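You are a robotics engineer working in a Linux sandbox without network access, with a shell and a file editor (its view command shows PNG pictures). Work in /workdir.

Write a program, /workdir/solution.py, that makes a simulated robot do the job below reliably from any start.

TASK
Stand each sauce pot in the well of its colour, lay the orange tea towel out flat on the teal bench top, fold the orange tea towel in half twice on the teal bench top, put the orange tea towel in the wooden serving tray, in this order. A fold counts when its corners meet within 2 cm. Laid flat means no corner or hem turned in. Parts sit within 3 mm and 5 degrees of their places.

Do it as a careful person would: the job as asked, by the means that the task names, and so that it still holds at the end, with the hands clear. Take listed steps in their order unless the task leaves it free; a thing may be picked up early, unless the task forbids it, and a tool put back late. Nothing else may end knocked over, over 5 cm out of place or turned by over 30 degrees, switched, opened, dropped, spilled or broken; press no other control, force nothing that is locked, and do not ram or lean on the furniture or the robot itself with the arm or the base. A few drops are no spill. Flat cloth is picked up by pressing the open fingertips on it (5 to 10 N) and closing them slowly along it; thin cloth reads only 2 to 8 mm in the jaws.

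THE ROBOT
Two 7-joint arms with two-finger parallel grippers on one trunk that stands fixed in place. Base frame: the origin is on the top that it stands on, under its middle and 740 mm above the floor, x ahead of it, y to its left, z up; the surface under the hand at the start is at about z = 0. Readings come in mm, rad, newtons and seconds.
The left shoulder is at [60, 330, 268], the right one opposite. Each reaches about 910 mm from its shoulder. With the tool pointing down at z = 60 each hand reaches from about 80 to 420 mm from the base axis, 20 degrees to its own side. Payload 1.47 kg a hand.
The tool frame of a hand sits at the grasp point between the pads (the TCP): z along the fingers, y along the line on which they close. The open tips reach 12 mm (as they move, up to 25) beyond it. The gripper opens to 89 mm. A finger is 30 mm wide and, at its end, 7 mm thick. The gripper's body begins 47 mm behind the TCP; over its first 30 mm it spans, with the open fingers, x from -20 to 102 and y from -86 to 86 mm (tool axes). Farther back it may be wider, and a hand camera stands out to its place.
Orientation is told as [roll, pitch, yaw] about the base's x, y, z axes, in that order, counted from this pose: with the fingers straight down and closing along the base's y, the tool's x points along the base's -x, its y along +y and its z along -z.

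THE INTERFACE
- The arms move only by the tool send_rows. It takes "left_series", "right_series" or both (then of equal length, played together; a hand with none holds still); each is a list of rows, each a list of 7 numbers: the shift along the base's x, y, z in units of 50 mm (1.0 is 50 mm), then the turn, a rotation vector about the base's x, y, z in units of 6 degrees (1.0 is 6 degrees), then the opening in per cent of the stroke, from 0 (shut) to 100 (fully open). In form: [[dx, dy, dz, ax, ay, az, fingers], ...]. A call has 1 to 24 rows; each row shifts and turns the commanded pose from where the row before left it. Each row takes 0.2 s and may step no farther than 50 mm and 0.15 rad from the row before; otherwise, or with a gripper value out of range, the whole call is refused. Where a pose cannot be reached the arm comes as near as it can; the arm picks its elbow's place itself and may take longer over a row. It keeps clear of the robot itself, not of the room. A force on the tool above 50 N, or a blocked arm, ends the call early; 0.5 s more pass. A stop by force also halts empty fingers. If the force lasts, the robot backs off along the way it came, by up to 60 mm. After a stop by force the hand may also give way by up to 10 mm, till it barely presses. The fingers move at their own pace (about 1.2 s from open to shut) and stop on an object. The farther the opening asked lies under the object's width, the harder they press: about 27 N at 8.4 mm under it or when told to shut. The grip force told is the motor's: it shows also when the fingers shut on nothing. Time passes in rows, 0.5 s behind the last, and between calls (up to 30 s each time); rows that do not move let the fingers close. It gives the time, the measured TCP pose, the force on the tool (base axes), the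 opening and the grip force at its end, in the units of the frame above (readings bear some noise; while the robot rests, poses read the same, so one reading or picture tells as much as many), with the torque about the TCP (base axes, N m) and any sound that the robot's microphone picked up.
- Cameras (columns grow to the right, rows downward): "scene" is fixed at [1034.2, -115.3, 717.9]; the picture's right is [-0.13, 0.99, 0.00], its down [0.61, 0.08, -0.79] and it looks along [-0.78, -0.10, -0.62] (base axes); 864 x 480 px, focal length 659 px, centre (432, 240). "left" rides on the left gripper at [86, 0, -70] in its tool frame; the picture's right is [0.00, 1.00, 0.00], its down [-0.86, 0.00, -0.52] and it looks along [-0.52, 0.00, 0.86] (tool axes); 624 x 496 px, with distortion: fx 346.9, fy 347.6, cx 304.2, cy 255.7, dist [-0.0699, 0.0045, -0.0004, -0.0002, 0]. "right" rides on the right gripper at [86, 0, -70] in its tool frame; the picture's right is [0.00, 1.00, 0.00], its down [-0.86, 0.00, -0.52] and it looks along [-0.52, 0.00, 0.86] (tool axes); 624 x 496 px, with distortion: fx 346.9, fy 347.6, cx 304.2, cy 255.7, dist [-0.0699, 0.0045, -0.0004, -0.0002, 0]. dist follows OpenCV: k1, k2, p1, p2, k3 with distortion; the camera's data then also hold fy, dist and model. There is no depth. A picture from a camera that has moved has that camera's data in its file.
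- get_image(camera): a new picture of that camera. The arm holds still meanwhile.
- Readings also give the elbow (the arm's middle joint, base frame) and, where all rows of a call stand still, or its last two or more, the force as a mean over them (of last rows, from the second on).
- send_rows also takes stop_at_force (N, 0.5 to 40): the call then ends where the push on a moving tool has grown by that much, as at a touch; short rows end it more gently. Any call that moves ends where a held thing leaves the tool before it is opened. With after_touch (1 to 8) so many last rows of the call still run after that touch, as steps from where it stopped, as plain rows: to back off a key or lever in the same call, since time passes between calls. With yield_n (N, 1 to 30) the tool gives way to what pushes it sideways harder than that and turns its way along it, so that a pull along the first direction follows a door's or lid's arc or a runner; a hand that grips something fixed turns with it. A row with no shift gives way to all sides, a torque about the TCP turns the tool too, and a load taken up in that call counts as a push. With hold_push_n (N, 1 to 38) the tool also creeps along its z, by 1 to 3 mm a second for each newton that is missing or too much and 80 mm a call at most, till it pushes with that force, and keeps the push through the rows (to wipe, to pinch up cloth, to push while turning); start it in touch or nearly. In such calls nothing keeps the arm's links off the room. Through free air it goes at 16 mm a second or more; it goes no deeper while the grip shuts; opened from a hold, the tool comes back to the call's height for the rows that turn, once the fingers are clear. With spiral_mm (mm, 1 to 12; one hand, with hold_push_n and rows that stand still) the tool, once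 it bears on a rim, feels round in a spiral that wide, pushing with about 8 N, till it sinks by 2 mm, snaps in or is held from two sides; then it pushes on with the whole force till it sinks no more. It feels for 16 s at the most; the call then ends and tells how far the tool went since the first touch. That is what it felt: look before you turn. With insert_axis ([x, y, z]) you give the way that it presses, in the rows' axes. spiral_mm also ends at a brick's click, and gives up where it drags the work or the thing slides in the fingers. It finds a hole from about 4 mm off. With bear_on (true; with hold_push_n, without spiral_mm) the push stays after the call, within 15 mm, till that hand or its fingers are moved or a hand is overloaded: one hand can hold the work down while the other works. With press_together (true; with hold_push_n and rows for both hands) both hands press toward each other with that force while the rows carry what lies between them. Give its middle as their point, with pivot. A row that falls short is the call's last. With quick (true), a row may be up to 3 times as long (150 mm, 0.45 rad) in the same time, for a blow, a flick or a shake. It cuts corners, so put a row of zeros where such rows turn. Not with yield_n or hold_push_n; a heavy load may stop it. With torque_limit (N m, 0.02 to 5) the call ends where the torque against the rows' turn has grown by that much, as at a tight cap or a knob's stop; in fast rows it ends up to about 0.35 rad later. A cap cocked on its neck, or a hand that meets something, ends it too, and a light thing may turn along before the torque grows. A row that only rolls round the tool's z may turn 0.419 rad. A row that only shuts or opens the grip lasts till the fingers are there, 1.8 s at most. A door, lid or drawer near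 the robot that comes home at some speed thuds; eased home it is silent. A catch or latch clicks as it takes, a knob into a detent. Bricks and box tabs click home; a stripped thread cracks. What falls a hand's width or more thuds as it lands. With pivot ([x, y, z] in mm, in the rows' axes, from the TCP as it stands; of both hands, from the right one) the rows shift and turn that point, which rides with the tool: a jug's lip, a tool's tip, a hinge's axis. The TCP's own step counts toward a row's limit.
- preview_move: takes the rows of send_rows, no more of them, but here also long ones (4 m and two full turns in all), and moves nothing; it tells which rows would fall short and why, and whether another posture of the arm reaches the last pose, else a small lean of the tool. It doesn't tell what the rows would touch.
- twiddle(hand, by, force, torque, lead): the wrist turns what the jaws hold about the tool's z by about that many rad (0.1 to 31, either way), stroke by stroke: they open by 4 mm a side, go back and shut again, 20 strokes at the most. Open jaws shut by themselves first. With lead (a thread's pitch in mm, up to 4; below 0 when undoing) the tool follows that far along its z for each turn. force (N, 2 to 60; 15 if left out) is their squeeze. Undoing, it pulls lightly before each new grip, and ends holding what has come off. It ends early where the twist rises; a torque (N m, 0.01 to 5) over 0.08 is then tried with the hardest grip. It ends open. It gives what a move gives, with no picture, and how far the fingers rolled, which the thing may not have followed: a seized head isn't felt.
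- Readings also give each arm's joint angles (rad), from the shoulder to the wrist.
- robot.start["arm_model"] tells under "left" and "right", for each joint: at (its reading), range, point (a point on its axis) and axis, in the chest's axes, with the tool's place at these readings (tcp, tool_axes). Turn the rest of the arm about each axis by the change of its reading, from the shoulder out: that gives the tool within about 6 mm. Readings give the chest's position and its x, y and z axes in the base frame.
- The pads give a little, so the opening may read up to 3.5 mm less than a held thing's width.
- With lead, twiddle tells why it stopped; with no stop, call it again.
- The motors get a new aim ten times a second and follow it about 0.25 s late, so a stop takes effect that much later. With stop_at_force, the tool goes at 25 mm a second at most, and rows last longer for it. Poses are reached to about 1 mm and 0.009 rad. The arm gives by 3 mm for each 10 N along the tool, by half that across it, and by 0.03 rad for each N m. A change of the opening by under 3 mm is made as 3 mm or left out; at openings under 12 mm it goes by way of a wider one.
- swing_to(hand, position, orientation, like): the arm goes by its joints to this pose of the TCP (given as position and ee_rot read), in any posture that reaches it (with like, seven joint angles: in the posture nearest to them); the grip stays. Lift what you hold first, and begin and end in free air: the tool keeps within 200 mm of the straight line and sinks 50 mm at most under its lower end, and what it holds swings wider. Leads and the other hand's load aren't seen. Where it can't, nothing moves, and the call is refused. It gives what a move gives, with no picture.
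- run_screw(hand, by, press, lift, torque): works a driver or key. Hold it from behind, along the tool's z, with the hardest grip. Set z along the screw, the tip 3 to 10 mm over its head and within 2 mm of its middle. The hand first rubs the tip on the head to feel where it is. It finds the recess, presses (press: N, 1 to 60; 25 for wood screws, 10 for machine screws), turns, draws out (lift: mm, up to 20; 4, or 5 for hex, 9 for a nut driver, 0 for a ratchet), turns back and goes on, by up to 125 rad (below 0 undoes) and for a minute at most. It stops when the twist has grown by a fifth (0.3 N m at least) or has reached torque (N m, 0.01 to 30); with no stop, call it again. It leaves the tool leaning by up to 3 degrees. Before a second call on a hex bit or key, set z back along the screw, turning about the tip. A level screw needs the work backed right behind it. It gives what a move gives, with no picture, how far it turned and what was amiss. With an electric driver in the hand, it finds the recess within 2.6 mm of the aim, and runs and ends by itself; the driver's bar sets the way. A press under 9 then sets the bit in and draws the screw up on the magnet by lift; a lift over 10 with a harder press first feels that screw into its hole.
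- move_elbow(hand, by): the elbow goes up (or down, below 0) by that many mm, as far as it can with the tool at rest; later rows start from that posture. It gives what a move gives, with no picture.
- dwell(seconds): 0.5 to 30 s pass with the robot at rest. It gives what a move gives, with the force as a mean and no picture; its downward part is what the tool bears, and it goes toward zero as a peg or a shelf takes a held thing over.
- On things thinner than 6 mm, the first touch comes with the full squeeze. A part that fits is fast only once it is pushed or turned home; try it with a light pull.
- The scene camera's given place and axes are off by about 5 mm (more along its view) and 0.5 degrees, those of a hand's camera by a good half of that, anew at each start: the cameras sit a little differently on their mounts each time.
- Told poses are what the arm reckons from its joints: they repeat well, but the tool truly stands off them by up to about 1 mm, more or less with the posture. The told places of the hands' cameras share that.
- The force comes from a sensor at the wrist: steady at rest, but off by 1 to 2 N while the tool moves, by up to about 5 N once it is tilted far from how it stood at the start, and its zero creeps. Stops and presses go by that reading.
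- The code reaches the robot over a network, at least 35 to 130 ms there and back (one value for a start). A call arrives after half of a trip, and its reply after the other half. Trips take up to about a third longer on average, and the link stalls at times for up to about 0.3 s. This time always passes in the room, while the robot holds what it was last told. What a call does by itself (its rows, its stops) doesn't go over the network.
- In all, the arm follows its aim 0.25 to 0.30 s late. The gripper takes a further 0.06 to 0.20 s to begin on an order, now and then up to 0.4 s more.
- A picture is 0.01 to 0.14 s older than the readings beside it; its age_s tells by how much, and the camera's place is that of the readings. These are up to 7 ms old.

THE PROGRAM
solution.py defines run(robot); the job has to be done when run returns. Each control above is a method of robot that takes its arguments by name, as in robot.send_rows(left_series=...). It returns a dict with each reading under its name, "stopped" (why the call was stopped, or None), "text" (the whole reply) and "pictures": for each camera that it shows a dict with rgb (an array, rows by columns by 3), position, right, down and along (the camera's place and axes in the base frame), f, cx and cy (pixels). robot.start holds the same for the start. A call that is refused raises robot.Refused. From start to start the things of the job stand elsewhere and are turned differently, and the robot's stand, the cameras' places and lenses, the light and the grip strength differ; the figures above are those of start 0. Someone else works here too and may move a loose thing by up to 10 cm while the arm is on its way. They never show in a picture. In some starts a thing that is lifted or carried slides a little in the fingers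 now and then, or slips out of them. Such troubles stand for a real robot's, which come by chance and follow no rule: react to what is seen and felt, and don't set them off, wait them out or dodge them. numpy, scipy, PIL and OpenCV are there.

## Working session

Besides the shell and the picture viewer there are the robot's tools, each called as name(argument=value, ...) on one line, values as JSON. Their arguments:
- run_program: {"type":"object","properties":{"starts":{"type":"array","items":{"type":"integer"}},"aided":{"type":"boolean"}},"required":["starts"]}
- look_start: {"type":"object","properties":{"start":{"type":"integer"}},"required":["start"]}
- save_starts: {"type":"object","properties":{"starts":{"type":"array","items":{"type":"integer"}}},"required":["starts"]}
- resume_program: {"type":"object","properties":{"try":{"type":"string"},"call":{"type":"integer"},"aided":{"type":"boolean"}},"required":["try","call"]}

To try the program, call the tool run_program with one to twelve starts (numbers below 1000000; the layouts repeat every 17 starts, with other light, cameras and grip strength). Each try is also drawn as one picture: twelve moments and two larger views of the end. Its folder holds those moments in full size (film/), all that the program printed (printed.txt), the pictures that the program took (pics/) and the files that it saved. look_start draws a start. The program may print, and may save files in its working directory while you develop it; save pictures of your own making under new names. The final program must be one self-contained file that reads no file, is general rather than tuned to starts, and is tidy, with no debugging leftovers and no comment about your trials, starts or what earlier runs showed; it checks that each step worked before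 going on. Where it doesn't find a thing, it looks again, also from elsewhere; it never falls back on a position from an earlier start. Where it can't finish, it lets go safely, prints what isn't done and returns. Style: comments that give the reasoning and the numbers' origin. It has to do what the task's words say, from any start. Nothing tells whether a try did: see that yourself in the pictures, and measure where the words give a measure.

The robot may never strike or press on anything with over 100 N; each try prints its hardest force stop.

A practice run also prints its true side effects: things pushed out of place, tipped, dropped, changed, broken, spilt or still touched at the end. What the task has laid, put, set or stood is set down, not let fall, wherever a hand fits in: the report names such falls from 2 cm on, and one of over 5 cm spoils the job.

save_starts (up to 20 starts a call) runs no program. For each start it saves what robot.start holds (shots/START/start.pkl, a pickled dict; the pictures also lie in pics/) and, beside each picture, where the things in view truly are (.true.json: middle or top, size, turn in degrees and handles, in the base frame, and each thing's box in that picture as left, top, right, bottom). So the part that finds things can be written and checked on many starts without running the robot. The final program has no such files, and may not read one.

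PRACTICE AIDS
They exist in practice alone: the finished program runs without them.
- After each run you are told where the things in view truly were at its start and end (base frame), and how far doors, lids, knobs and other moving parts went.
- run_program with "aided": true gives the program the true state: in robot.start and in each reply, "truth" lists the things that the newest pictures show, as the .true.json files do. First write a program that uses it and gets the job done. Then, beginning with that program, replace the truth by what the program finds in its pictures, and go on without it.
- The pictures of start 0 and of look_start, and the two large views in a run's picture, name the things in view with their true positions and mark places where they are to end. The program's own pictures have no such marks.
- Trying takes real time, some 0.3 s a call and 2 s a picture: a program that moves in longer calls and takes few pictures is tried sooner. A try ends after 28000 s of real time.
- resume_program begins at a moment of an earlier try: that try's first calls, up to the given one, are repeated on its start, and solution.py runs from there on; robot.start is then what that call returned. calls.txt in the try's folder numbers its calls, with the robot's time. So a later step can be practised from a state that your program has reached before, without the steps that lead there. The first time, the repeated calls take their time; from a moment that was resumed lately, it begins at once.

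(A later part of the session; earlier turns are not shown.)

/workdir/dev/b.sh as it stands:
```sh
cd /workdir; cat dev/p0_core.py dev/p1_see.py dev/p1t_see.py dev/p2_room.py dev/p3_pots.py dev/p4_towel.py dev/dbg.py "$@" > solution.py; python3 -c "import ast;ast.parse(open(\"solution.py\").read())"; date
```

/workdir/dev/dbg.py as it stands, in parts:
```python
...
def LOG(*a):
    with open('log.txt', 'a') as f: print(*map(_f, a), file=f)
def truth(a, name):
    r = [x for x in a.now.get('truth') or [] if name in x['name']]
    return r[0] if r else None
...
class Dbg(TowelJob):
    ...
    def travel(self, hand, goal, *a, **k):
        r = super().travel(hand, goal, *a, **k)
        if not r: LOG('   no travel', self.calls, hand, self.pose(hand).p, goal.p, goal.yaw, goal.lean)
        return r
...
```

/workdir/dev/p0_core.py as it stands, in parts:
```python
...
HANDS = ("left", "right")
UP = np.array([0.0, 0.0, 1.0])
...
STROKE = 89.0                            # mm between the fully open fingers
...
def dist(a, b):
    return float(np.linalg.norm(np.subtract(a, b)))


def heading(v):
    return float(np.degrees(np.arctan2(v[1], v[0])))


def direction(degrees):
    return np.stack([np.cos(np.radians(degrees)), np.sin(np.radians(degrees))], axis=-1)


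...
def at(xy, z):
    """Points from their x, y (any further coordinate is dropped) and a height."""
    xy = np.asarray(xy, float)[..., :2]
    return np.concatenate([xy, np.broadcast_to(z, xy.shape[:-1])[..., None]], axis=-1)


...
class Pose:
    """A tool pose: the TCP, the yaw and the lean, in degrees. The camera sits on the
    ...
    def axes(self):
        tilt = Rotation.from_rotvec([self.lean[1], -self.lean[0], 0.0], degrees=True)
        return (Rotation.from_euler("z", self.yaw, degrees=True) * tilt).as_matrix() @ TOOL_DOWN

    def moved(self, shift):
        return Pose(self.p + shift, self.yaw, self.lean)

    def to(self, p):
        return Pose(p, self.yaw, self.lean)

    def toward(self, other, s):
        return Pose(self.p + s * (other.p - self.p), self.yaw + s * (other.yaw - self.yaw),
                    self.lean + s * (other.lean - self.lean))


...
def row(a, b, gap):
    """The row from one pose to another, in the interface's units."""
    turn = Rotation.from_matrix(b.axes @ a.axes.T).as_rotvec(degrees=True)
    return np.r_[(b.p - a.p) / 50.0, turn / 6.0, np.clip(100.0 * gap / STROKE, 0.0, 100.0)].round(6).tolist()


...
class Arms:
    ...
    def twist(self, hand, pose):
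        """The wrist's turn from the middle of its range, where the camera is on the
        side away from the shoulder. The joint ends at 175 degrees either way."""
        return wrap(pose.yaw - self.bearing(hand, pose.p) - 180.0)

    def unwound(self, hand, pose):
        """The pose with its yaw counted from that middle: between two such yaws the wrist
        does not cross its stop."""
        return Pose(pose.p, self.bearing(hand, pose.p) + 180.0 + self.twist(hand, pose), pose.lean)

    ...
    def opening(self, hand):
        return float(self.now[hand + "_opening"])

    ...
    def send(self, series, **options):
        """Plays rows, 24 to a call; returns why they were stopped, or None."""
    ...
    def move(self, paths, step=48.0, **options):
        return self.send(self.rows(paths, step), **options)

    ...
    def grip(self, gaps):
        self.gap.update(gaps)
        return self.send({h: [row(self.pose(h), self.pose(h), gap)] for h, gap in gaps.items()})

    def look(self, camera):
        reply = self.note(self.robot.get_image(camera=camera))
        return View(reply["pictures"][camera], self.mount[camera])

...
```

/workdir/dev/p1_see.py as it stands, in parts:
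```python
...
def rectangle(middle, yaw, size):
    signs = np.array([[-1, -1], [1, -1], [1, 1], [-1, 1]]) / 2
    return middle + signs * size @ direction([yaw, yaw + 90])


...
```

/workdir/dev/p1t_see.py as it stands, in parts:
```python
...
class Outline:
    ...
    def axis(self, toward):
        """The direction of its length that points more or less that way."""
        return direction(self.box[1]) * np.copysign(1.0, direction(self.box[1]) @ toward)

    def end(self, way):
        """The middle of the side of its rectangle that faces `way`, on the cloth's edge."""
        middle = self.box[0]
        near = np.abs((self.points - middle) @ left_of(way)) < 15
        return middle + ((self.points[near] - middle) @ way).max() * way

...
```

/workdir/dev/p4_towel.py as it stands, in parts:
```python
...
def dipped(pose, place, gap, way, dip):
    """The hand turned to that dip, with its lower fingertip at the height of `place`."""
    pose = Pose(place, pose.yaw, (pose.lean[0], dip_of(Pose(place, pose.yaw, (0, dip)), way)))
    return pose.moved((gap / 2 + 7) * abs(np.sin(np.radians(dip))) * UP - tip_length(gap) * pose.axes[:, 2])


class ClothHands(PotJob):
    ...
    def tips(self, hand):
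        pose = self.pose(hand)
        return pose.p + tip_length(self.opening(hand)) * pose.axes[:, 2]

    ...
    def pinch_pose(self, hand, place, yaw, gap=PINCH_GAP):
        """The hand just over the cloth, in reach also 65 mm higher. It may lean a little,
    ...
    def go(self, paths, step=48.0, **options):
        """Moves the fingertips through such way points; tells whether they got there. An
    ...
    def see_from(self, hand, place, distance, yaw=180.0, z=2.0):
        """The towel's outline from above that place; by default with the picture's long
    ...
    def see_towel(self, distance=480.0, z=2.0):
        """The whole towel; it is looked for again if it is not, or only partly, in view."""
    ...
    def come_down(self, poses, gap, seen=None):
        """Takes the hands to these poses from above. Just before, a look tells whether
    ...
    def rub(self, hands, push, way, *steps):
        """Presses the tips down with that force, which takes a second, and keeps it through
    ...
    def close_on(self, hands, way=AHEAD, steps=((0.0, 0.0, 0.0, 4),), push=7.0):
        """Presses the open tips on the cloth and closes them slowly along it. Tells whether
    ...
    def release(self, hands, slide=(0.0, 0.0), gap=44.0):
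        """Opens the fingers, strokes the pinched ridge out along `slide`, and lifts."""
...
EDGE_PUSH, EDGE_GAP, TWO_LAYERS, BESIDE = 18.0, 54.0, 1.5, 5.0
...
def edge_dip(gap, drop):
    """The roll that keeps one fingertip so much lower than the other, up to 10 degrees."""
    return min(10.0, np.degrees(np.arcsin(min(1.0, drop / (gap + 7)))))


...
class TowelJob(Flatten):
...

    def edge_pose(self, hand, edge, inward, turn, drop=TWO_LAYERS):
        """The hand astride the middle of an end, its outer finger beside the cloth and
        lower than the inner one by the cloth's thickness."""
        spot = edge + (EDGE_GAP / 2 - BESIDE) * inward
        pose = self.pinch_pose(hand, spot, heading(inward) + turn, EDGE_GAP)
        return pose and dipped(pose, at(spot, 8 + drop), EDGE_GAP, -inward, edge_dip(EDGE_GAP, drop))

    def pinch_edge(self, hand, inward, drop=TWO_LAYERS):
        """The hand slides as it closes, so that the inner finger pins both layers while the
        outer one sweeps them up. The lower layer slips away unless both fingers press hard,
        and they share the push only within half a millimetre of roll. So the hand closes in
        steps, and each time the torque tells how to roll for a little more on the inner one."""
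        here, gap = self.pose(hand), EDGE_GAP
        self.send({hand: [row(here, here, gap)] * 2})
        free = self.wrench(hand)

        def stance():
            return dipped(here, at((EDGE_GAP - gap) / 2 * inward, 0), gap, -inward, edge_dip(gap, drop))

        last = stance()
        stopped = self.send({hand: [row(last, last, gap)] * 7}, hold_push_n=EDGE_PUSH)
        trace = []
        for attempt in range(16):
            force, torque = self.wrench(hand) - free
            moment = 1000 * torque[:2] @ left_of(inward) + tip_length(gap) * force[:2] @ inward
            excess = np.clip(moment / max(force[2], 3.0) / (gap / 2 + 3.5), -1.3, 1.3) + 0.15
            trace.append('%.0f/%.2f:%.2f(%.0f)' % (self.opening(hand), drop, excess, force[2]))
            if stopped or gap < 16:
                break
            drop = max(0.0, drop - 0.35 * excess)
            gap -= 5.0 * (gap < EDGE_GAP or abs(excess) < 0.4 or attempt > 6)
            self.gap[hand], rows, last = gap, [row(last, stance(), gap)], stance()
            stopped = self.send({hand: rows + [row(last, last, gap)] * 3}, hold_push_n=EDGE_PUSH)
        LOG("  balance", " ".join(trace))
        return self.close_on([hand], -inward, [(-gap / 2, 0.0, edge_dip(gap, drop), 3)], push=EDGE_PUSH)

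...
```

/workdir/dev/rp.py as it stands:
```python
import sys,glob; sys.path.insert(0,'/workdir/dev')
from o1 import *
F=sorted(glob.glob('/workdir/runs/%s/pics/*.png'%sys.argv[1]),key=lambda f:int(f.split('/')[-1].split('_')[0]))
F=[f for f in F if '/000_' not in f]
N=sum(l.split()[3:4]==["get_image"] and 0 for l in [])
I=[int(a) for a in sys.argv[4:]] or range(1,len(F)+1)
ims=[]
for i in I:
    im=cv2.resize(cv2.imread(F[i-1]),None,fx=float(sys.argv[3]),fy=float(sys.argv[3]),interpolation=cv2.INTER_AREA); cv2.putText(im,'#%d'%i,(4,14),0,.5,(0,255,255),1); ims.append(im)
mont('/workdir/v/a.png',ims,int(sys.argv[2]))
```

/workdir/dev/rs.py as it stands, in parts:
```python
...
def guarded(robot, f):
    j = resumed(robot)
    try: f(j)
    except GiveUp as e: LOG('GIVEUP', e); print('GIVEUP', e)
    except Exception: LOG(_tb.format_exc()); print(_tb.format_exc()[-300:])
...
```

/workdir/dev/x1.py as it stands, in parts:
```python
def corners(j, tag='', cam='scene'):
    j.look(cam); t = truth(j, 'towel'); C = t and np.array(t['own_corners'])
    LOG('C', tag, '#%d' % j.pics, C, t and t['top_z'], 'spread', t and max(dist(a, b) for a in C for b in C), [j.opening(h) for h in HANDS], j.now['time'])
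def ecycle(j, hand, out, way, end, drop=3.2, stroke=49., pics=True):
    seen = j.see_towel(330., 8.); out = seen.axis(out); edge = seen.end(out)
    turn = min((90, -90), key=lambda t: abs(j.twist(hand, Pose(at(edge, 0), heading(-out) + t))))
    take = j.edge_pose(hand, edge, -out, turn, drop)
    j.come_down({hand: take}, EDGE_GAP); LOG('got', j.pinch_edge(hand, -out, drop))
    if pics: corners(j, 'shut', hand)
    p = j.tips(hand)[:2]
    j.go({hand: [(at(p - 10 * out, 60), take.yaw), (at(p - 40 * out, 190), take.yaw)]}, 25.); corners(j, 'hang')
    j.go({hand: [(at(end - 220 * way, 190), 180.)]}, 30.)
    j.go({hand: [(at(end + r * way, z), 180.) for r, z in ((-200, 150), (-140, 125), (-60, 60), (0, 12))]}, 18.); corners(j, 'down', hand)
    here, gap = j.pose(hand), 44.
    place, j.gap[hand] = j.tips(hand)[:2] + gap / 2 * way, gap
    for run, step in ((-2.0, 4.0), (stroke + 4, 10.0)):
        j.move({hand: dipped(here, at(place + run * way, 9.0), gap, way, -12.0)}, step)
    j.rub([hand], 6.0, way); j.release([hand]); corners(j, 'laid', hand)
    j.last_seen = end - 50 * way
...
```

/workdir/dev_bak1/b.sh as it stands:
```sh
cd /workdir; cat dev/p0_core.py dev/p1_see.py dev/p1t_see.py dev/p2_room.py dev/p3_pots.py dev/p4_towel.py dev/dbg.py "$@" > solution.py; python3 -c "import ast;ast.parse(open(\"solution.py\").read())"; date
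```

View /workdir/v/a.png

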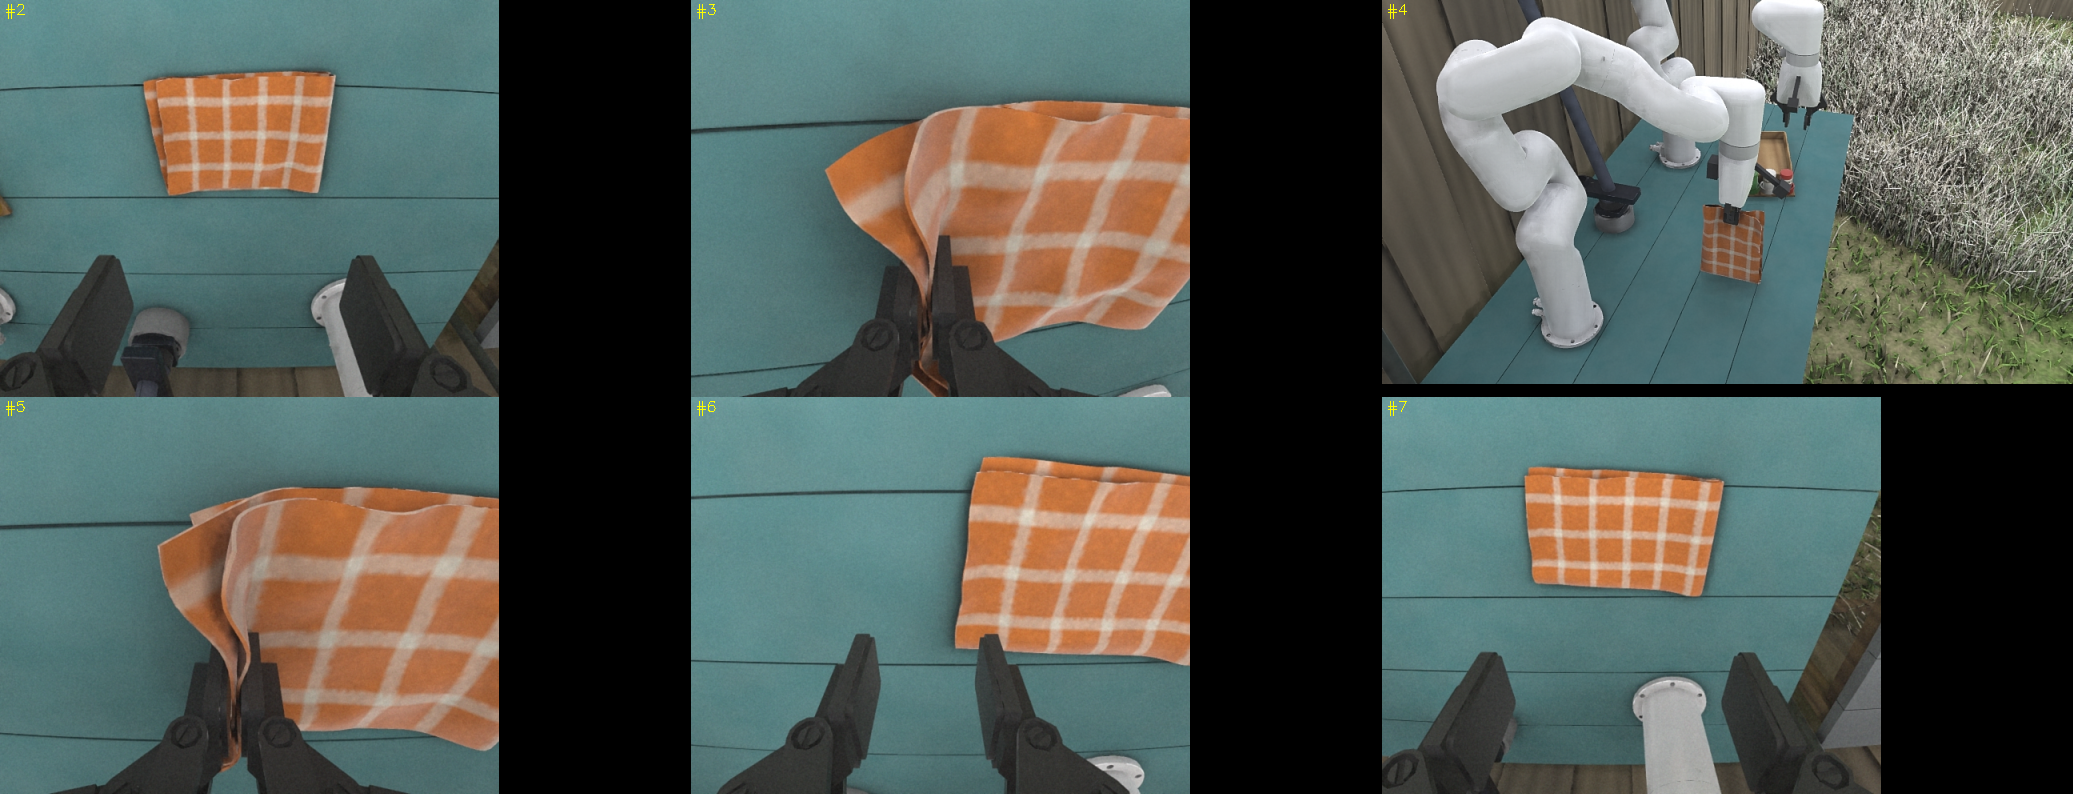

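```bash
cd /workdir; python3 - <<'E'
p='dev/p4_towel.py'; s=open(p).read()
s=s.replace('''inward, turn, drop=TWO_LAYERS):''','''inward, turn, drop=TWO_LAYERS, gap=EDGE_GAP):''')
s=s.replace('''        spot = edge + (EDGE_GAP / 2 - BESIDE) * inward
        pose = self.pinch_pose(hand, spot, heading(inward) + turn, EDGE_GAP)
        return pose and dipped(pose, at(spot, 8 + drop), EDGE_GAP, -inward, edge_dip(EDGE_GAP, drop))''','''        spot = edge + (gap / 2 - BESIDE) * inward
        pose = self.pinch_pose(hand, spot, heading(inward) + turn, gap)
        return pose and dipped(pose, at(spot, 8 + drop), gap, -inward, edge_dip(gap, drop))''')
s=s.replace("here, gap = self.pose(hand), EDGE_GAP","here, gap, wide = self.pose(hand), self.gap[hand], self.gap[hand]")
s=s.replace("at((EDGE_GAP - gap) / 2 * inward, 0)","at((wide - gap) / 2 * inward, 0)").replace("(gap < EDGE_GAP or abs","(gap < wide or abs").replace("for attempt in range(16):\n            force","for attempt in range(20):\n            force")
open(p,'w').write(s)
p='dev/xm2.py'; s=open(p).read()
s=s.replace("drop=3.2, stroke=49., pics=True","drop=3.3, stroke=49., pics=True, keep=147.")
s=s.replace("    take = j.edge_pose(hand, edge, -out, turn, drop)\n    j.come_down({hand: take}, EDGE_GAP)","    wide = dist(edge, seen.end(-out)) - keep + BESIDE; LOG('wide', wide, edge)\n    take = j.edge_pose(hand, edge, -out, turn, drop, wide)\n    j.come_down({hand: take}, wide)")
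s=s.replace("j.move({hand: dipped(here, at(place + run * way, 9.0), gap, way, -12.0)}, step)","j.move({hand: dipped(here, at(place + run * way, 9.0), gap, way, -12.0)}, step); corners(j, 'stroke', hand)")
open(p,'w').write(s)
E
sed -i 's/^F=\[f for f in F if .\/000_. not in f\]/F=[f for f in F if "\/000_" not in f][int(__import__("os").environ.get("S",0)):]/; /^N=sum/d' dev/rp.py
cat dev/xm2.py > dev/x1.py; cat >> dev/x1.py <<'E'
def exp(j):
    Y = np.array([0, 1.]); j.last_seen = np.array([350., -143.])
    ecycle(j, 'right', Y, Y, np.array([354., -200.]))
    ecycle(j, 'right', Y, -Y, np.array([354., -350.]))
    j.see_towel(330., 8.)
def run(robot): guarded(robot, exp)
E
python3 dev/rs.py dev/x1.py 059_start35:554.7
```

```text
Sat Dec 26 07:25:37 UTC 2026
059_start35 ['348', '554.7', 's', 'get_image']
```

resume_program(try="059_start35", call=348, aided=true)

```text
start 35: the program ran to its end; ended at 652 s after 69 calls; force stops 0; side effects: none; picture: runs/062_start35/film.png
truly, at the start (base frame, mm): wooden serving tray middle [299.0, 352.0, 16.0], turned -164.0 degrees; chilli sauce pot middle [142.0, -191.0, 30.0], turned -109.0 degrees; garlic sauce pot middle [49.0, 97.0, 30.0], turned -7.0 degrees; mint sauce pot middle [134.0, 53.0, 30.0], turned 180.0 degrees; mango sauce pot middle [367.0, 42.0, 30.0], turned 150.0 degrees; orange tea towel middle [406.0, -228.0, 25.0], its own corners [[474.0, -292.0, 16.0], [384.0, -271.0, 1.0], [428.0, -193.0, 27.0], [475.0, -288.0, 44.0]], 19% lying open; teal bench top top [200.0, 100.0, 0.0], turned 90.0 degrees; serving tray top [290.0, 381.0, 6.0], turned -164.0 degrees
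truly, at the end (base frame, mm): wooden serving tray middle [299.0, 351.0, 16.0], turned -164.0 degrees; chilli sauce pot middle [403.0, 251.0, 36.0], turned 38.0 degrees; garlic sauce pot middle [358.0, 238.0, 36.0], turned -22.0 degrees; mint sauce pot middle [311.0, 224.0, 36.0], turned -129.0 degrees; mango sauce pot middle [264.0, 211.0, 36.0], turned -161.0 degrees; orange tea towel middle [361.0, -312.0, 7.0], its own corners [[345.0, -255.0, 10.0], [420.0, -414.0, 1.0], [422.0, -412.0, 2.0], [407.0, -396.0, 19.0]], 28% lying open; teal bench top top [200.0, 100.0, 0.0], turned 90.0 degrees; serving tray top [290.0, 381.0, 6.0], turned -164.0 degrees
```

```bash
cd /workdir; cut -c1-300 runs/062_start35/log.txt; S=1 python3 dev/rp.py 062_start35 4 0.62 2 3 4 5 6 7 8 9
```

```text
area 1 [365,-248] 19.6 0.109
  pic #1 right t 558 (0.252 ([351,-143] 91.4 [206,146]) [199,138] [206,144] [5.9,4.8,1.6,2.6] 1) {26 [[413,-50,1],[415,-58,16],[414,-41,3],[417,-56,2]] 0.26}
wide 63.5 [349,-41]
  balance 66/3.30:-0.22(18) 60/3.38:0.02(18) 56/3.37:0.17(17) 49/3.31:0.17(17) 45/3.25:0.35(17) 40/3.13:0.31(17) 35/3.02:0.02(18) 30/3.02:-0.01(16) 24/3.02:-0.01(19) 18/3.02:-0.28(17) 14/3.12:-0.22(18)
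  pinch ((right [356,-93,2] 182 8.4)) 584
   OFF 20 right [351,-96,31] [356,-89,41] 182 [-0.9,8.7]
got True
C shut #2 [[397,-56,8],[420,-99,36],[417,-83,48],[396,-68,12]] 48 spread 56.2 (39.7 5.1) 585
C hang #3 [[393,-86,144],[396,-182,211],[422,-136,224],[396,-109,197]] 233 spread 117 (39.7 4.3) 588
C down #4 [[387,-186,1],[415,-223,37],[419,-196,54],[395,-184,5]] 54 spread 62.7 (39.7 4.3) 596
C stroke #5 [[391,-187,1],[423,-200,31],[425,-163,17],[400,-185,3]] 34 spread 45.7 (39.7 43.5) 599
C stroke #6 [[391,-186,1],[427,-173,23],[428,-165,5],[400,-186,3]] 25 spread 44.1 (39.7 43.5) 601
C laid #7 [[391,-186,1],[427,-173,21],[428,-165,1],[401,-187,3]] 25 spread 43.2 (39.7 43.5) 604
  pic #8 right t 606 (0.248 ([345,-249] 78.6 [206,147]) [200,132] [205,143] [7.6,3.6,3.0,1.4] 1) {25 [[391,-186,1],[427,-173,21],[428,-165,1],[401,-187,3]] 0.26}
wide 63.2 [365,-149]
  balance 66/3.30:-0.02(18) 60/3.31:0.13(14) 56/3.26:0.29(19) 50/3.16:0.26(17) 44/3.07:0.35(18) 40/2.94:-0.02(18) 34/2.95:0.37(15) 30/2.82:-0.05(17) 23/2.84:-0.07(18) 19/2.86:-0.63(17) 14/3.08:0.00(20)
  pinch ((right [359,-202,2] 168 7.6)) 631
   OFF 53 right [354,-202,33] [360,-198,41] 168 [-0.9,8.8]
got True
C shut #9 [[394,-187,1],[414,-206,57],[398,-179,33],[398,-205,13]] 57 spread 62.4 (39.7 4.9) 632
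C hang #10 [[310,-181,60],[414,-267,222],[397,-221,206],[391,-237,175]] 239 spread 211 (39.7 4.9) 636
C down #11 [[335,-195,17],[411,-375,57],[399,-323,43],[402,-337,8]] 60 spread 199 (39.7 4.9) 644
C stroke #12 [[335,-197,18],[412,-405,20],[413,-390,35],[402,-358,18]] 41 spread 222 (39.7 44) 645
C stroke #13 [[343,-250,17],[419,-413,1],[420,-412,2],[406,-395,18]] 46 spread 181 (39.7 44) 647
C laid #14 [[345,-255,10],[420,-414,1],[422,-412,2],[407,-396,19]] 41 spread 176 (39.7 44) 650
  pic #15 right t 652 (0.257 ([359,-311] 91 [216,155]) [195,137] [213,149] [6.8,21.6,1.6,5.4] 1) {41 [[345,-255,10],[420,-414,1],[422,-412,2],[407,-396,19]] 0.28}
```

View /workdir/v/a.png

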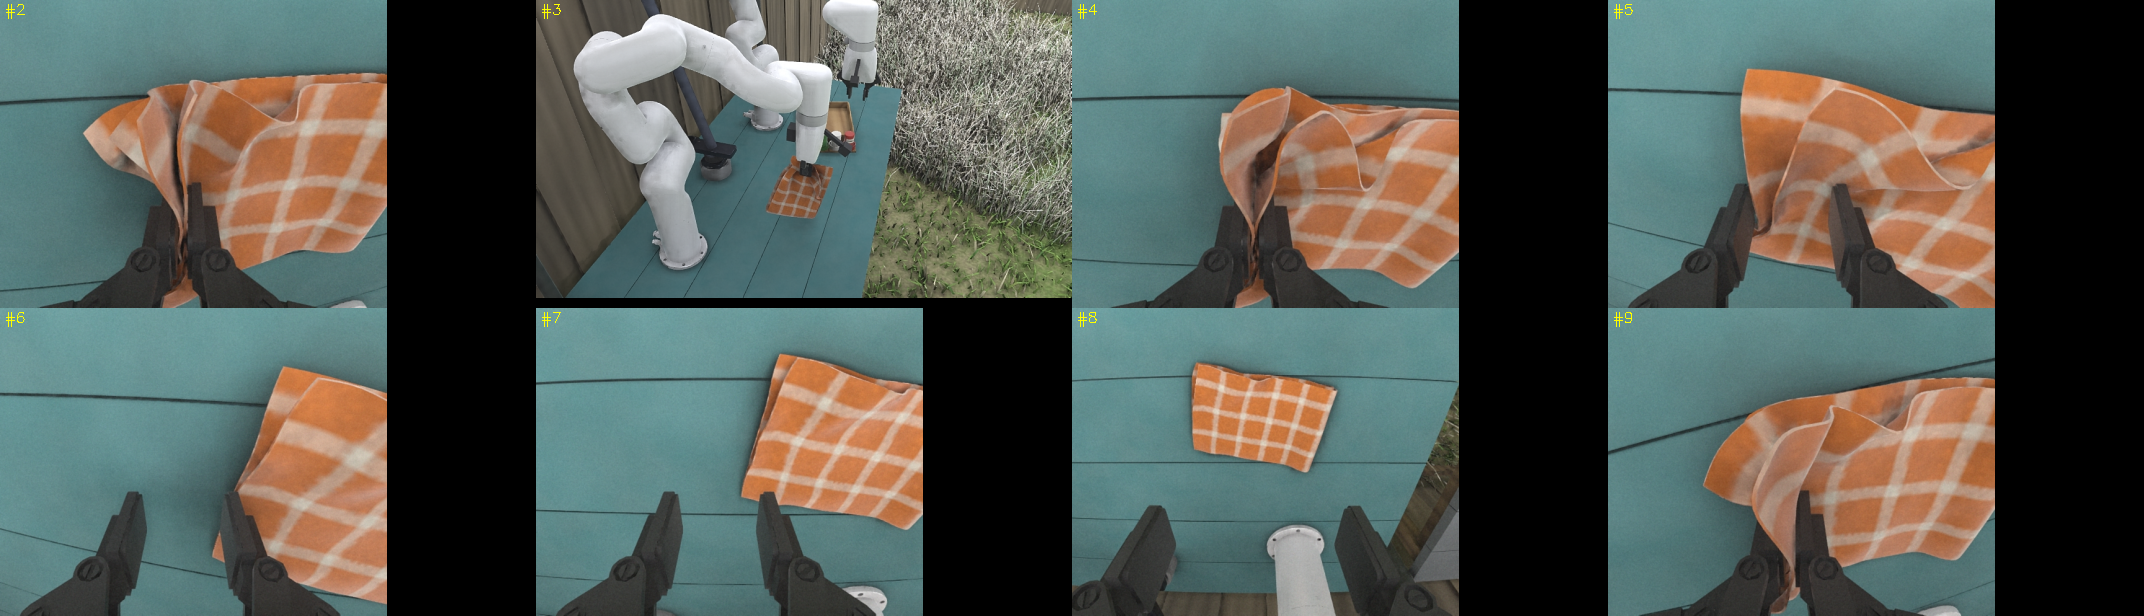

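```bash
cd /workdir; cat > dev/xm2.py <<'E'
Y = np.array([0, 1.])
def corners(j, tag='', cam='scene'):
    j.look(cam); t = truth(j, 'towel'); C = t and np.array(t['own_corners'])
    LOG('C', tag, '#%d' % j.pics, C, t and t['top_z'], 'spread', t and max(dist(a, b) for a in C for b in C), [j.opening(h) for h in HANDS], j.now['time'])
def side(j, edge, tag='side'):
    j.gap['right'] = STROKE
    pose = Pose(np.zeros(3), 180, (20, 0)); pose = pose.to(at(edge + (115, 0), 22) - 12 * pose.axes[:, 2])
    j.travel('right', pose.moved(60 * UP)); j.move({'right': pose}, 20.); corners(j, tag, 'right'); j.move({'right': pose.moved(60 * UP)})
def stroke(j, hand, way, run=53., press=0., z=9.):
    here, gap = j.pose(hand), 44.
    place, j.gap[hand] = j.tips(hand)[:2] + gap / 2 * way, gap
    for r, step in ((-2.0, 4.0), (run, 10.0)):
        j.move({hand: dipped(here, at(place + r * way, z), gap, way, -12.0)}, step)
    if press: j.rub([hand], press, way)
    j.release([hand])
def take2(j, hand, seen, way):
    edge = seen.end(-way)
    turn = min((90, -90), key=lambda t: abs(j.twist(hand, Pose(at(edge, 0), heading(way) + t))))
    take = j.edge_pose(hand, edge, way, turn)
    j.come_down({hand: take}, EDGE_GAP); LOG('got', j.pinch_edge(hand, way)); return take
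def flip(j, hand='right', run=40.):
    seen = j.see_towel(460., 5.); way = seen.axis(Y); take = take2(j, hand, seen, way)
    p = j.tips(hand)[:2]; end = np.array([seen.middle[0], j.middle[1] + 150])
    j.go({hand: [(at(p + 15 * way, 70), take.yaw), (at(p + 30 * way, 250), take.yaw), (at(end - 470 * Y, 385), 180.)]}, 30.); corners(j, 'hang')
    j.go({hand: [(at(end + r * Y, z), 180.) for r, z in ((-455, 350), (-390, 342), (-330, 300), (-200, 175), (-80, 65), (0, 11))]}, 20.); corners(j, 'down', hand)
    stroke(j, hand, Y, run); j.last_seen = j.middle
def fold(j, hand='right', short=48., run=40.):
    seen = j.see_towel(460., 5.); way = seen.axis(Y); far = seen.end(way); take = take2(j, hand, seen, way)
    start, end = j.tips(hand)[:2], far - short * way; radius = dist(start, end) / 2
    start = end - 2 * radius * way
    j.go({hand: [(at(start + radius * (1 - x) * way, 10 + 0.75 * radius * z), take.yaw) for x, z in direction(np.arange(20.0, 181.0, 20.0))]}, 25.)
    corners(j, 'over', hand); stroke(j, hand, way, run); j.last_seen = far - 100 * way
def ctake(j, hand, seen, out, lean=30., gap=44., depth=12., push=4.):
    edge = seen.end(out)
    turn = min((90, -90), key=lambda t: abs(j.twist(hand, Pose(at(edge, 0), heading(-out) + t))))
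    pose = dipped(Pose(np.zeros(3), heading(-out) + turn), at(edge - depth * out, 6.), gap, out, lean)
    j.come_down({hand: pose}, gap); corners(j, 'in', hand)
    LOG('CT', edge, lean, gap, depth, j.close_on([hand], out, [(0., 0., lean, 7)], push=push)); corners(j, 'shut', hand)
def relay(j, hand, out, way, end, lean=0., H=180.):
    p, yaw = j.tips(hand)[:2], j.pose(hand).yaw
    j.go({hand: [(at(p - 10 * out, 60), yaw), (at(p - 40 * out, H + 30), yaw)]}, 25.); corners(j, 'hang')
    j.go({hand: [(at(end - 250 * way, H + 30), 180.)]}, 30.)
    j.go({hand: [(at(end + r * way, z), 180.) for r, z in ((-230, H - 10), (-160, H - 35), (-70, 65), (0, 10))]}, 18.); corners(j, 'down', hand)
    here = j.pose(hand); j.gap[hand] = 24.
    j.move({hand: here.moved(at(9 * way, 0))}, 3.); j.release([hand]); corners(j, 'laid', hand)
    j.last_seen = end - 85 * way
E
cat dev/xm2.py > dev/x1.py; cat >> dev/x1.py <<'E'
def exp(j):
    j.last_seen = j.middle
    flip(j); side(j, j.middle + 190 * Y)
    fold(j); side(j, j.middle + 190 * Y)
    seen = j.see_towel(330., 8.); out = seen.axis(Y)
    ctake(j, 'right', seen, out); relay(j, 'right', out, Y, np.array([354., -150.]))
    j.see_towel(330., 8.)
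def run(robot): guarded(robot, exp)
E
python3 dev/rs.py dev/x1.py 033_start35:510
```

```text
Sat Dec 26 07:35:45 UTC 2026
033_start35 ['320', '510.1', 's', 'get_image']
```

resume_program(try="033_start35", call=320, aided=true)

```text
start 35: the program ran to its end; ended at 636 s after 81 calls; force stops 0; side effects: none; picture: runs/063_start35/film.png
truly, at the start (base frame, mm): wooden serving tray middle [299.0, 352.0, 16.0], turned -164.0 degrees; chilli sauce pot middle [142.0, -191.0, 30.0], turned -109.0 degrees; garlic sauce pot middle [49.0, 97.0, 30.0], turned -7.0 degrees; mint sauce pot middle [134.0, 53.0, 30.0], turned 180.0 degrees; mango sauce pot middle [367.0, 42.0, 30.0], turned 150.0 degrees; orange tea towel middle [406.0, -228.0, 25.0], its own corners [[474.0, -292.0, 16.0], [384.0, -271.0, 1.0], [428.0, -193.0, 27.0], [475.0, -288.0, 44.0]], 19% lying open; teal bench top top [200.0, 100.0, 0.0], turned 90.0 degrees; serving tray top [290.0, 381.0, 6.0], turned -164.0 degrees
truly, at the end (base frame, mm): wooden serving tray middle [299.0, 351.0, 16.0], turned -164.0 degrees; chilli sauce pot middle [403.0, 251.0, 36.0], turned 38.0 degrees; garlic sauce pot middle [358.0, 238.0, 36.0], turned -22.0 degrees; mint sauce pot middle [311.0, 224.0, 36.0], turned -129.0 degrees; mango sauce pot middle [264.0, 211.0, 36.0], turned -161.0 degrees; orange tea towel middle [351.0, -231.0, 8.0], its own corners [[375.0, -134.0, 8.0], [418.0, -118.0, 9.0], [408.0, -83.0, 1.0], [418.0, -328.0, 1.0]], 33% lying open; teal bench top top [200.0, 100.0, 0.0], turned 90.0 degrees; serving tray top [290.0, 381.0, 6.0], turned -164.0 degrees
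```

```bash
cd /workdir; cut -c1-250 runs/063_start35/log.txt; S=1 python3 dev/rp.py 063_start35 4 0.62 2 3 4 5 6 7 8 9 10 11 12 13 14
```

```text
area 1 [365,-248] 19.6 0.109
  pic #1 right t 510 (0.503 ([353,-247] 90.2 [402,150]) [396,141] [402,143] [1.66,4.17,1.27,3.42] 1) {15 [[414,-46,1],[415,-441,1],[419,-447,2],[418,-56,1]] 0.5}
  balance 56/1.50:0.07(19) 52/1.48:0.13(18) 46/1.43:0.15(20) 41/1.38:-0.26(14) 36/1.47:0.20(15) 29/1.40:0.68(18) 25/1.16:0.55(18) 20/0.97:0.28(18) 16/0.88:-0.34(18)
  pinch ((right [360,-401,2] 180 9.2)) 538
   OFF 16 right [354,-399,33] [360,-402,41] 180 [-1.09,-2.41]
got True
C hang #2 [[413,-612,25],[408,-586,391],[414,-583,394],[416,-599,45]] 409 spread 370 (39.7 4.3) 544
C down #3 [[380,-460,2],[403,-121,20],[409,-120,22],[393,-428,20]] 34 spread 342 (39.7 4.3) 553
C side #4 [[382,-458,3],[421,-67,10],[419,-49,3],[394,-429,19]] 24 spread 411 (39.7 88.8) 560
  pic #5 right t 565 (0.46 ([350,-251] 89.1 [412,145]) [387,106] [411,142] [15.9,7.1,1.9,5.1] 1) {24 [[382,-458,3],[421,-67,10],[419,-49,3],[394,-429,19]] 0.45}
  balance 56/1.50:-0.06(17) 52/1.52:0.04(19) 46/1.51:-0.08(14) 40/1.54:0.36(19) 36/1.41:0.23(19) 30/1.33:0.41(18) 25/1.19:0.41(18) 20/1.04:0.09(18) 16/1.01:-0.51(18)
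  pinch ((right [352,-409,2] 179 3.5)) 588
   OFF 47 right [347,-406,32] [352,-410,40] 179 [-0.17,-2.69]
got True
C over #6 [[383,-106,15],[417,-73,9],[414,-55,1],[387,-80,15]] 41 spread 61.3 (39.7 3.2) 595
C side #7 [[369,-14,7],[419,-72,5],[415,-55,1],[400,-60,3]] 42 spread 76.6 (39.7 88.3) 603
  pic #8 right t 608 (0.253 ([350,-131] 87.5 [237,145]) [187,47] [236,144] [3.7,8.7,3.7,11.1] 1) {42 [[369,-14,7],[419,-72,5],[415,-55,1],[400,-60,3]] 0.26}
C in #9 [[369,-14,7],[419,-72,5],[415,-55,1],[400,-60,3]] 42 spread 76.6 (39.7 43.5) 613
  pinch ((right [355,-30,5] 177 2.7)) 616
CT [355,-13] 30 44 12 True
C shut #10 [[372,-24,18],[419,-72,5],[415,-55,1],[400,-60,3]] 44 spread 68.4 (39.7 1.9) 617
C hang #11 [[369,-69,221],[418,-72,9],[415,-54,1],[396,-67,160]] 221 spread 225 (39.7 1.9) 621
   swivel right 1.61 0.186 0.933
C down #12 [[371,-149,24],[418,-118,10],[407,-83,1],[418,-329,1]] 51 spread 246 (39.7 1.9) 632
C laid #13 [[375,-134,8],[418,-118,9],[408,-83,1],[418,-328,1]] 50 spread 245 (39.7 24) 634
  pic #14 right t 636 (0.324 ([344,-221] 93.3 [274,163]) [229,91] [269,155] [28.6,11.1,1.2,0.4] 1) {50 [[375,-134,8],[418,-118,9],[408,-83,1],[418,-328,1]] 0.33}
```

View /workdir/v/a.png

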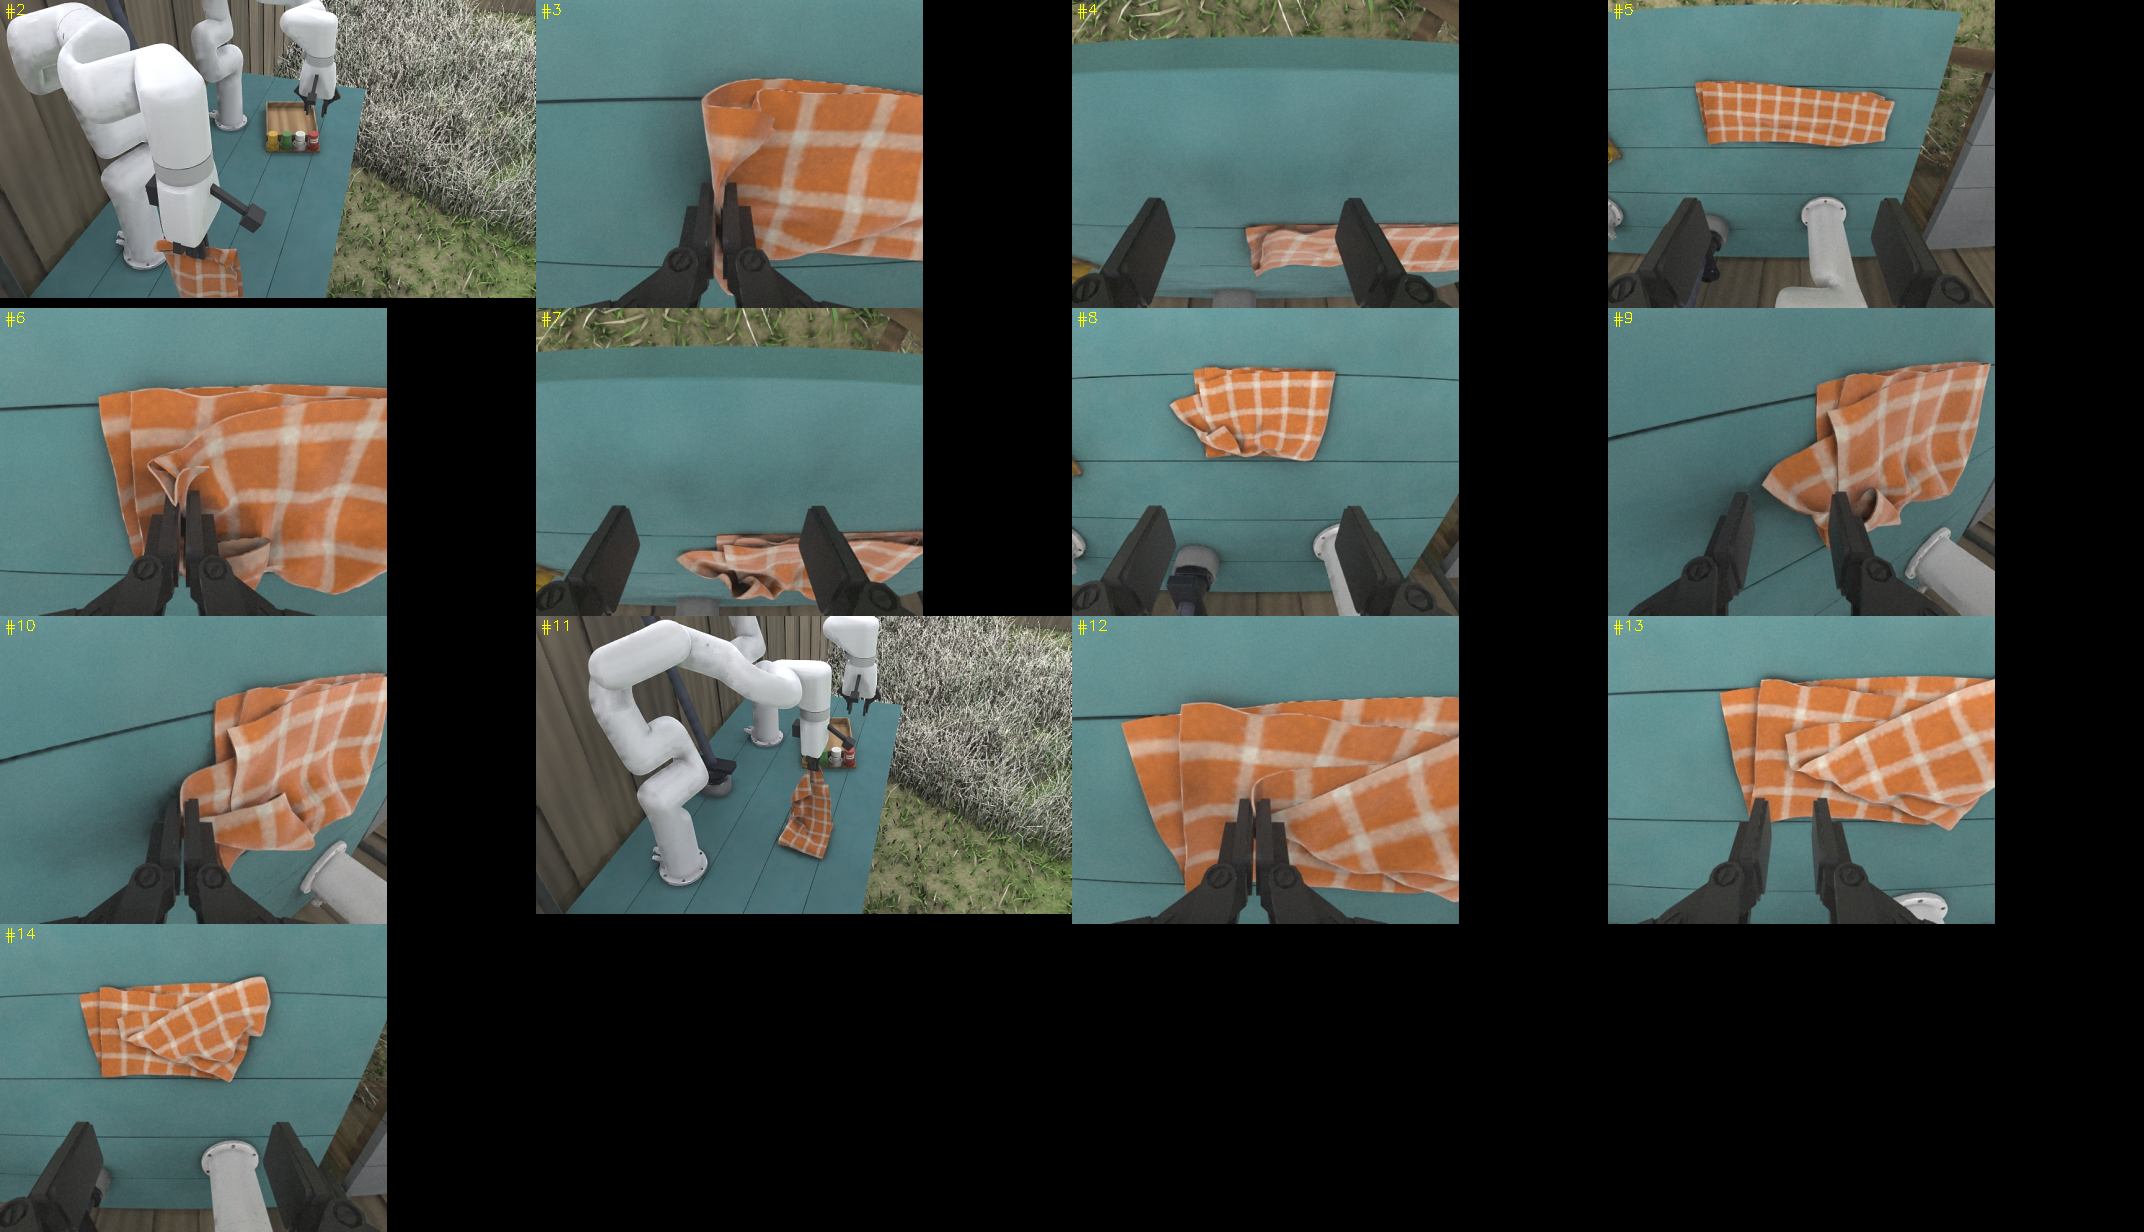

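```bash
cd /workdir; cat >> dev/xm2.py <<'E'
def slide(j, hand, seen, out, goal, goal_out, gap=76., push=6., inside=88.):
    out = seen.axis(out); edge = seen.end(out)
    turn = min((90, -90), key=lambda t: abs(j.twist(hand, Pose(at(edge, 0), heading(-out) + t))) + abs(j.twist(hand, Pose(at(goal, 0), heading(-goal_out) + t))))
    a = j.pinch_pose(hand, edge - inside * out, heading(-out) + turn, gap).moved(6 * UP)
    j.come_down({hand: a}, gap); j.rub([hand], push, out)
    a = j.unwound(hand, j.pose(hand)); b = j.unwound(hand, Pose(at(goal - inside * goal_out, a.p[2]), heading(-goal_out) + turn))
    n = int(max(dist(a.p, b.p) / 10, abs(a.yaw - b.yaw) / 4)) + 1
    way = [a.toward(b, s) for s in np.linspace(0, 1, n + 1)]
    LOG('slide', a.p, a.yaw, b.p, b.yaw, n, j.send({hand: [row(p, q, gap) for p, q in zip(way, way[1:])]}, hold_push_n=push), j.pose(hand).p)
    j.release([hand]); j.last_seen = goal - 100 * goal_out
def ftake(j, hand, hem, out, lean=40., gap=80., reach=16., low=-36.):
    turn = min((90, -90), key=lambda t: abs(j.twist(hand, Pose(at(hem, 0), heading(-out) + t))))
    def pose(x, z, g):
        return dipped(Pose(np.zeros(3), heading(-out) + turn), at(hem + (x - g / 2 * np.cos(np.radians(lean))) * out, z - 7 * np.sin(np.radians(lean))), g, out, lean)
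    j.gap[hand] = gap
    LOG('travel', j.travel(hand, pose(14, 40, gap)))
    LOG(j.move({hand: [pose(14, low, gap), pose(-reach, low, gap)]}, 12.)); corners(j, 'under', hand)
    j.move({hand: pose(-reach, 6, gap)}, 8.); corners(j, 'up', hand)
    gaps = np.linspace(gap, 0, 11); way = [pose(-reach, 6, g) for g in gaps]
    j.gap[hand] = 0.; j.send({hand: [row(a, b, g) for a, b, g in zip(way, way[1:], gaps[1:])]}); corners(j, 'shut', hand)
def relay2(j, hand, out, way, end, H=178., lean=25.):
    p, yaw = j.tips(hand)[:2], j.pose(hand).yaw
    j.move({hand: j.pose(hand).moved(at(-20 * out, 50))}, 20.)
    j.go({hand: [(at(p - 70 * out, 130), yaw), (at(p - 110 * out, H + 30), yaw)]}, 25.); corners(j, 'hang')
    j.go({hand: [(at(end - 250 * way, H + 30), 180.)]}, 30.)
    j.go({hand: [(at(end + r * way, z), 180.) for r, z in ((-230, H - 10), (-160, H - 35), (-70, 65))]}, 18.)
    here = j.pose(hand); low = dipped(here, at(end, 6.), 0., way, lean)
    j.move({hand: low}, 18.); corners(j, 'down', hand)
    j.grip({hand: 14.}); j.move({hand: [low.moved(at(25 * way, 3)), low.moved(at(35 * way, 60))]}, 8.); corners(j, 'laid', hand)
    j.last_seen = end - 80 * way
E
cat dev/xm2.py > dev/x1.py; cat >> dev/x1.py <<'E'
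def exp(j):
    X = np.array([1., 0]); j.last_seen = np.array([350., -143.]); out = Y
    j.bench = rectangle(np.array([230., 100.]), 0, np.array([760., 1290.]))
    for way, end in ((Y, -200.), (-Y, -400.)):
        slide(j, 'right', j.see_towel(330., 8.), out, np.array([570., -330.]), X)
        seen = j.see_from('right', j.last_seen, 300., z=4.); o = seen.axis(X)
        ftake(j, 'right', seen.end(o), o); relay2(j, 'right', o, way, np.array([354., end])); out = way
    j.see_towel(330., 8.)
def run(robot): guarded(robot, exp)
E
python3 dev/rs.py dev/x1.py 059_start35:554.7
```

```text
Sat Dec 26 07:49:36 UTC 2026
059_start35 ['348', '554.7', 's', 'get_image']
```

resume_program(try="059_start35", call=348, aided=true)

```text
start 35: the program ran to its end; ended at 655 s after 67 calls; force stops 1, the hardest at 52 N; side effects: none; picture: runs/064_start35/film.png
truly, at the start (base frame, mm): wooden serving tray middle [299.0, 352.0, 16.0], turned -164.0 degrees; chilli sauce pot middle [142.0, -191.0, 30.0], turned -109.0 degrees; garlic sauce pot middle [49.0, 97.0, 30.0], turned -7.0 degrees; mint sauce pot middle [134.0, 53.0, 30.0], turned 180.0 degrees; mango sauce pot middle [367.0, 42.0, 30.0], turned 150.0 degrees; orange tea towel middle [406.0, -228.0, 25.0], its own corners [[474.0, -292.0, 16.0], [384.0, -271.0, 1.0], [428.0, -193.0, 27.0], [475.0, -288.0, 44.0]], 19% lying open; teal bench top top [200.0, 100.0, 0.0], turned 90.0 degrees; serving tray top [290.0, 381.0, 6.0], turned -164.0 degrees
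truly, at the end (base frame, mm): wooden serving tray middle [299.0, 351.0, 16.0], turned -164.0 degrees; chilli sauce pot middle [403.0, 251.0, 36.0], turned 38.0 degrees; garlic sauce pot middle [358.0, 238.0, 36.0], turned -22.0 degrees; mint sauce pot middle [311.0, 224.0, 36.0], turned -129.0 degrees; mango sauce pot middle [264.0, 211.0, 36.0], turned -161.0 degrees; orange tea towel middle [456.0, -336.0, 9.0], its own corners [[560.0, -458.0, -1.0], [383.0, -312.0, 5.0], [457.0, -188.0, 2.0], [553.0, -459.0, 1.0]], 35% lying open; teal bench top top [200.0, 100.0, 0.0], turned 90.0 degrees; serving tray top [290.0, 381.0, 6.0], turned -164.0 degrees
```

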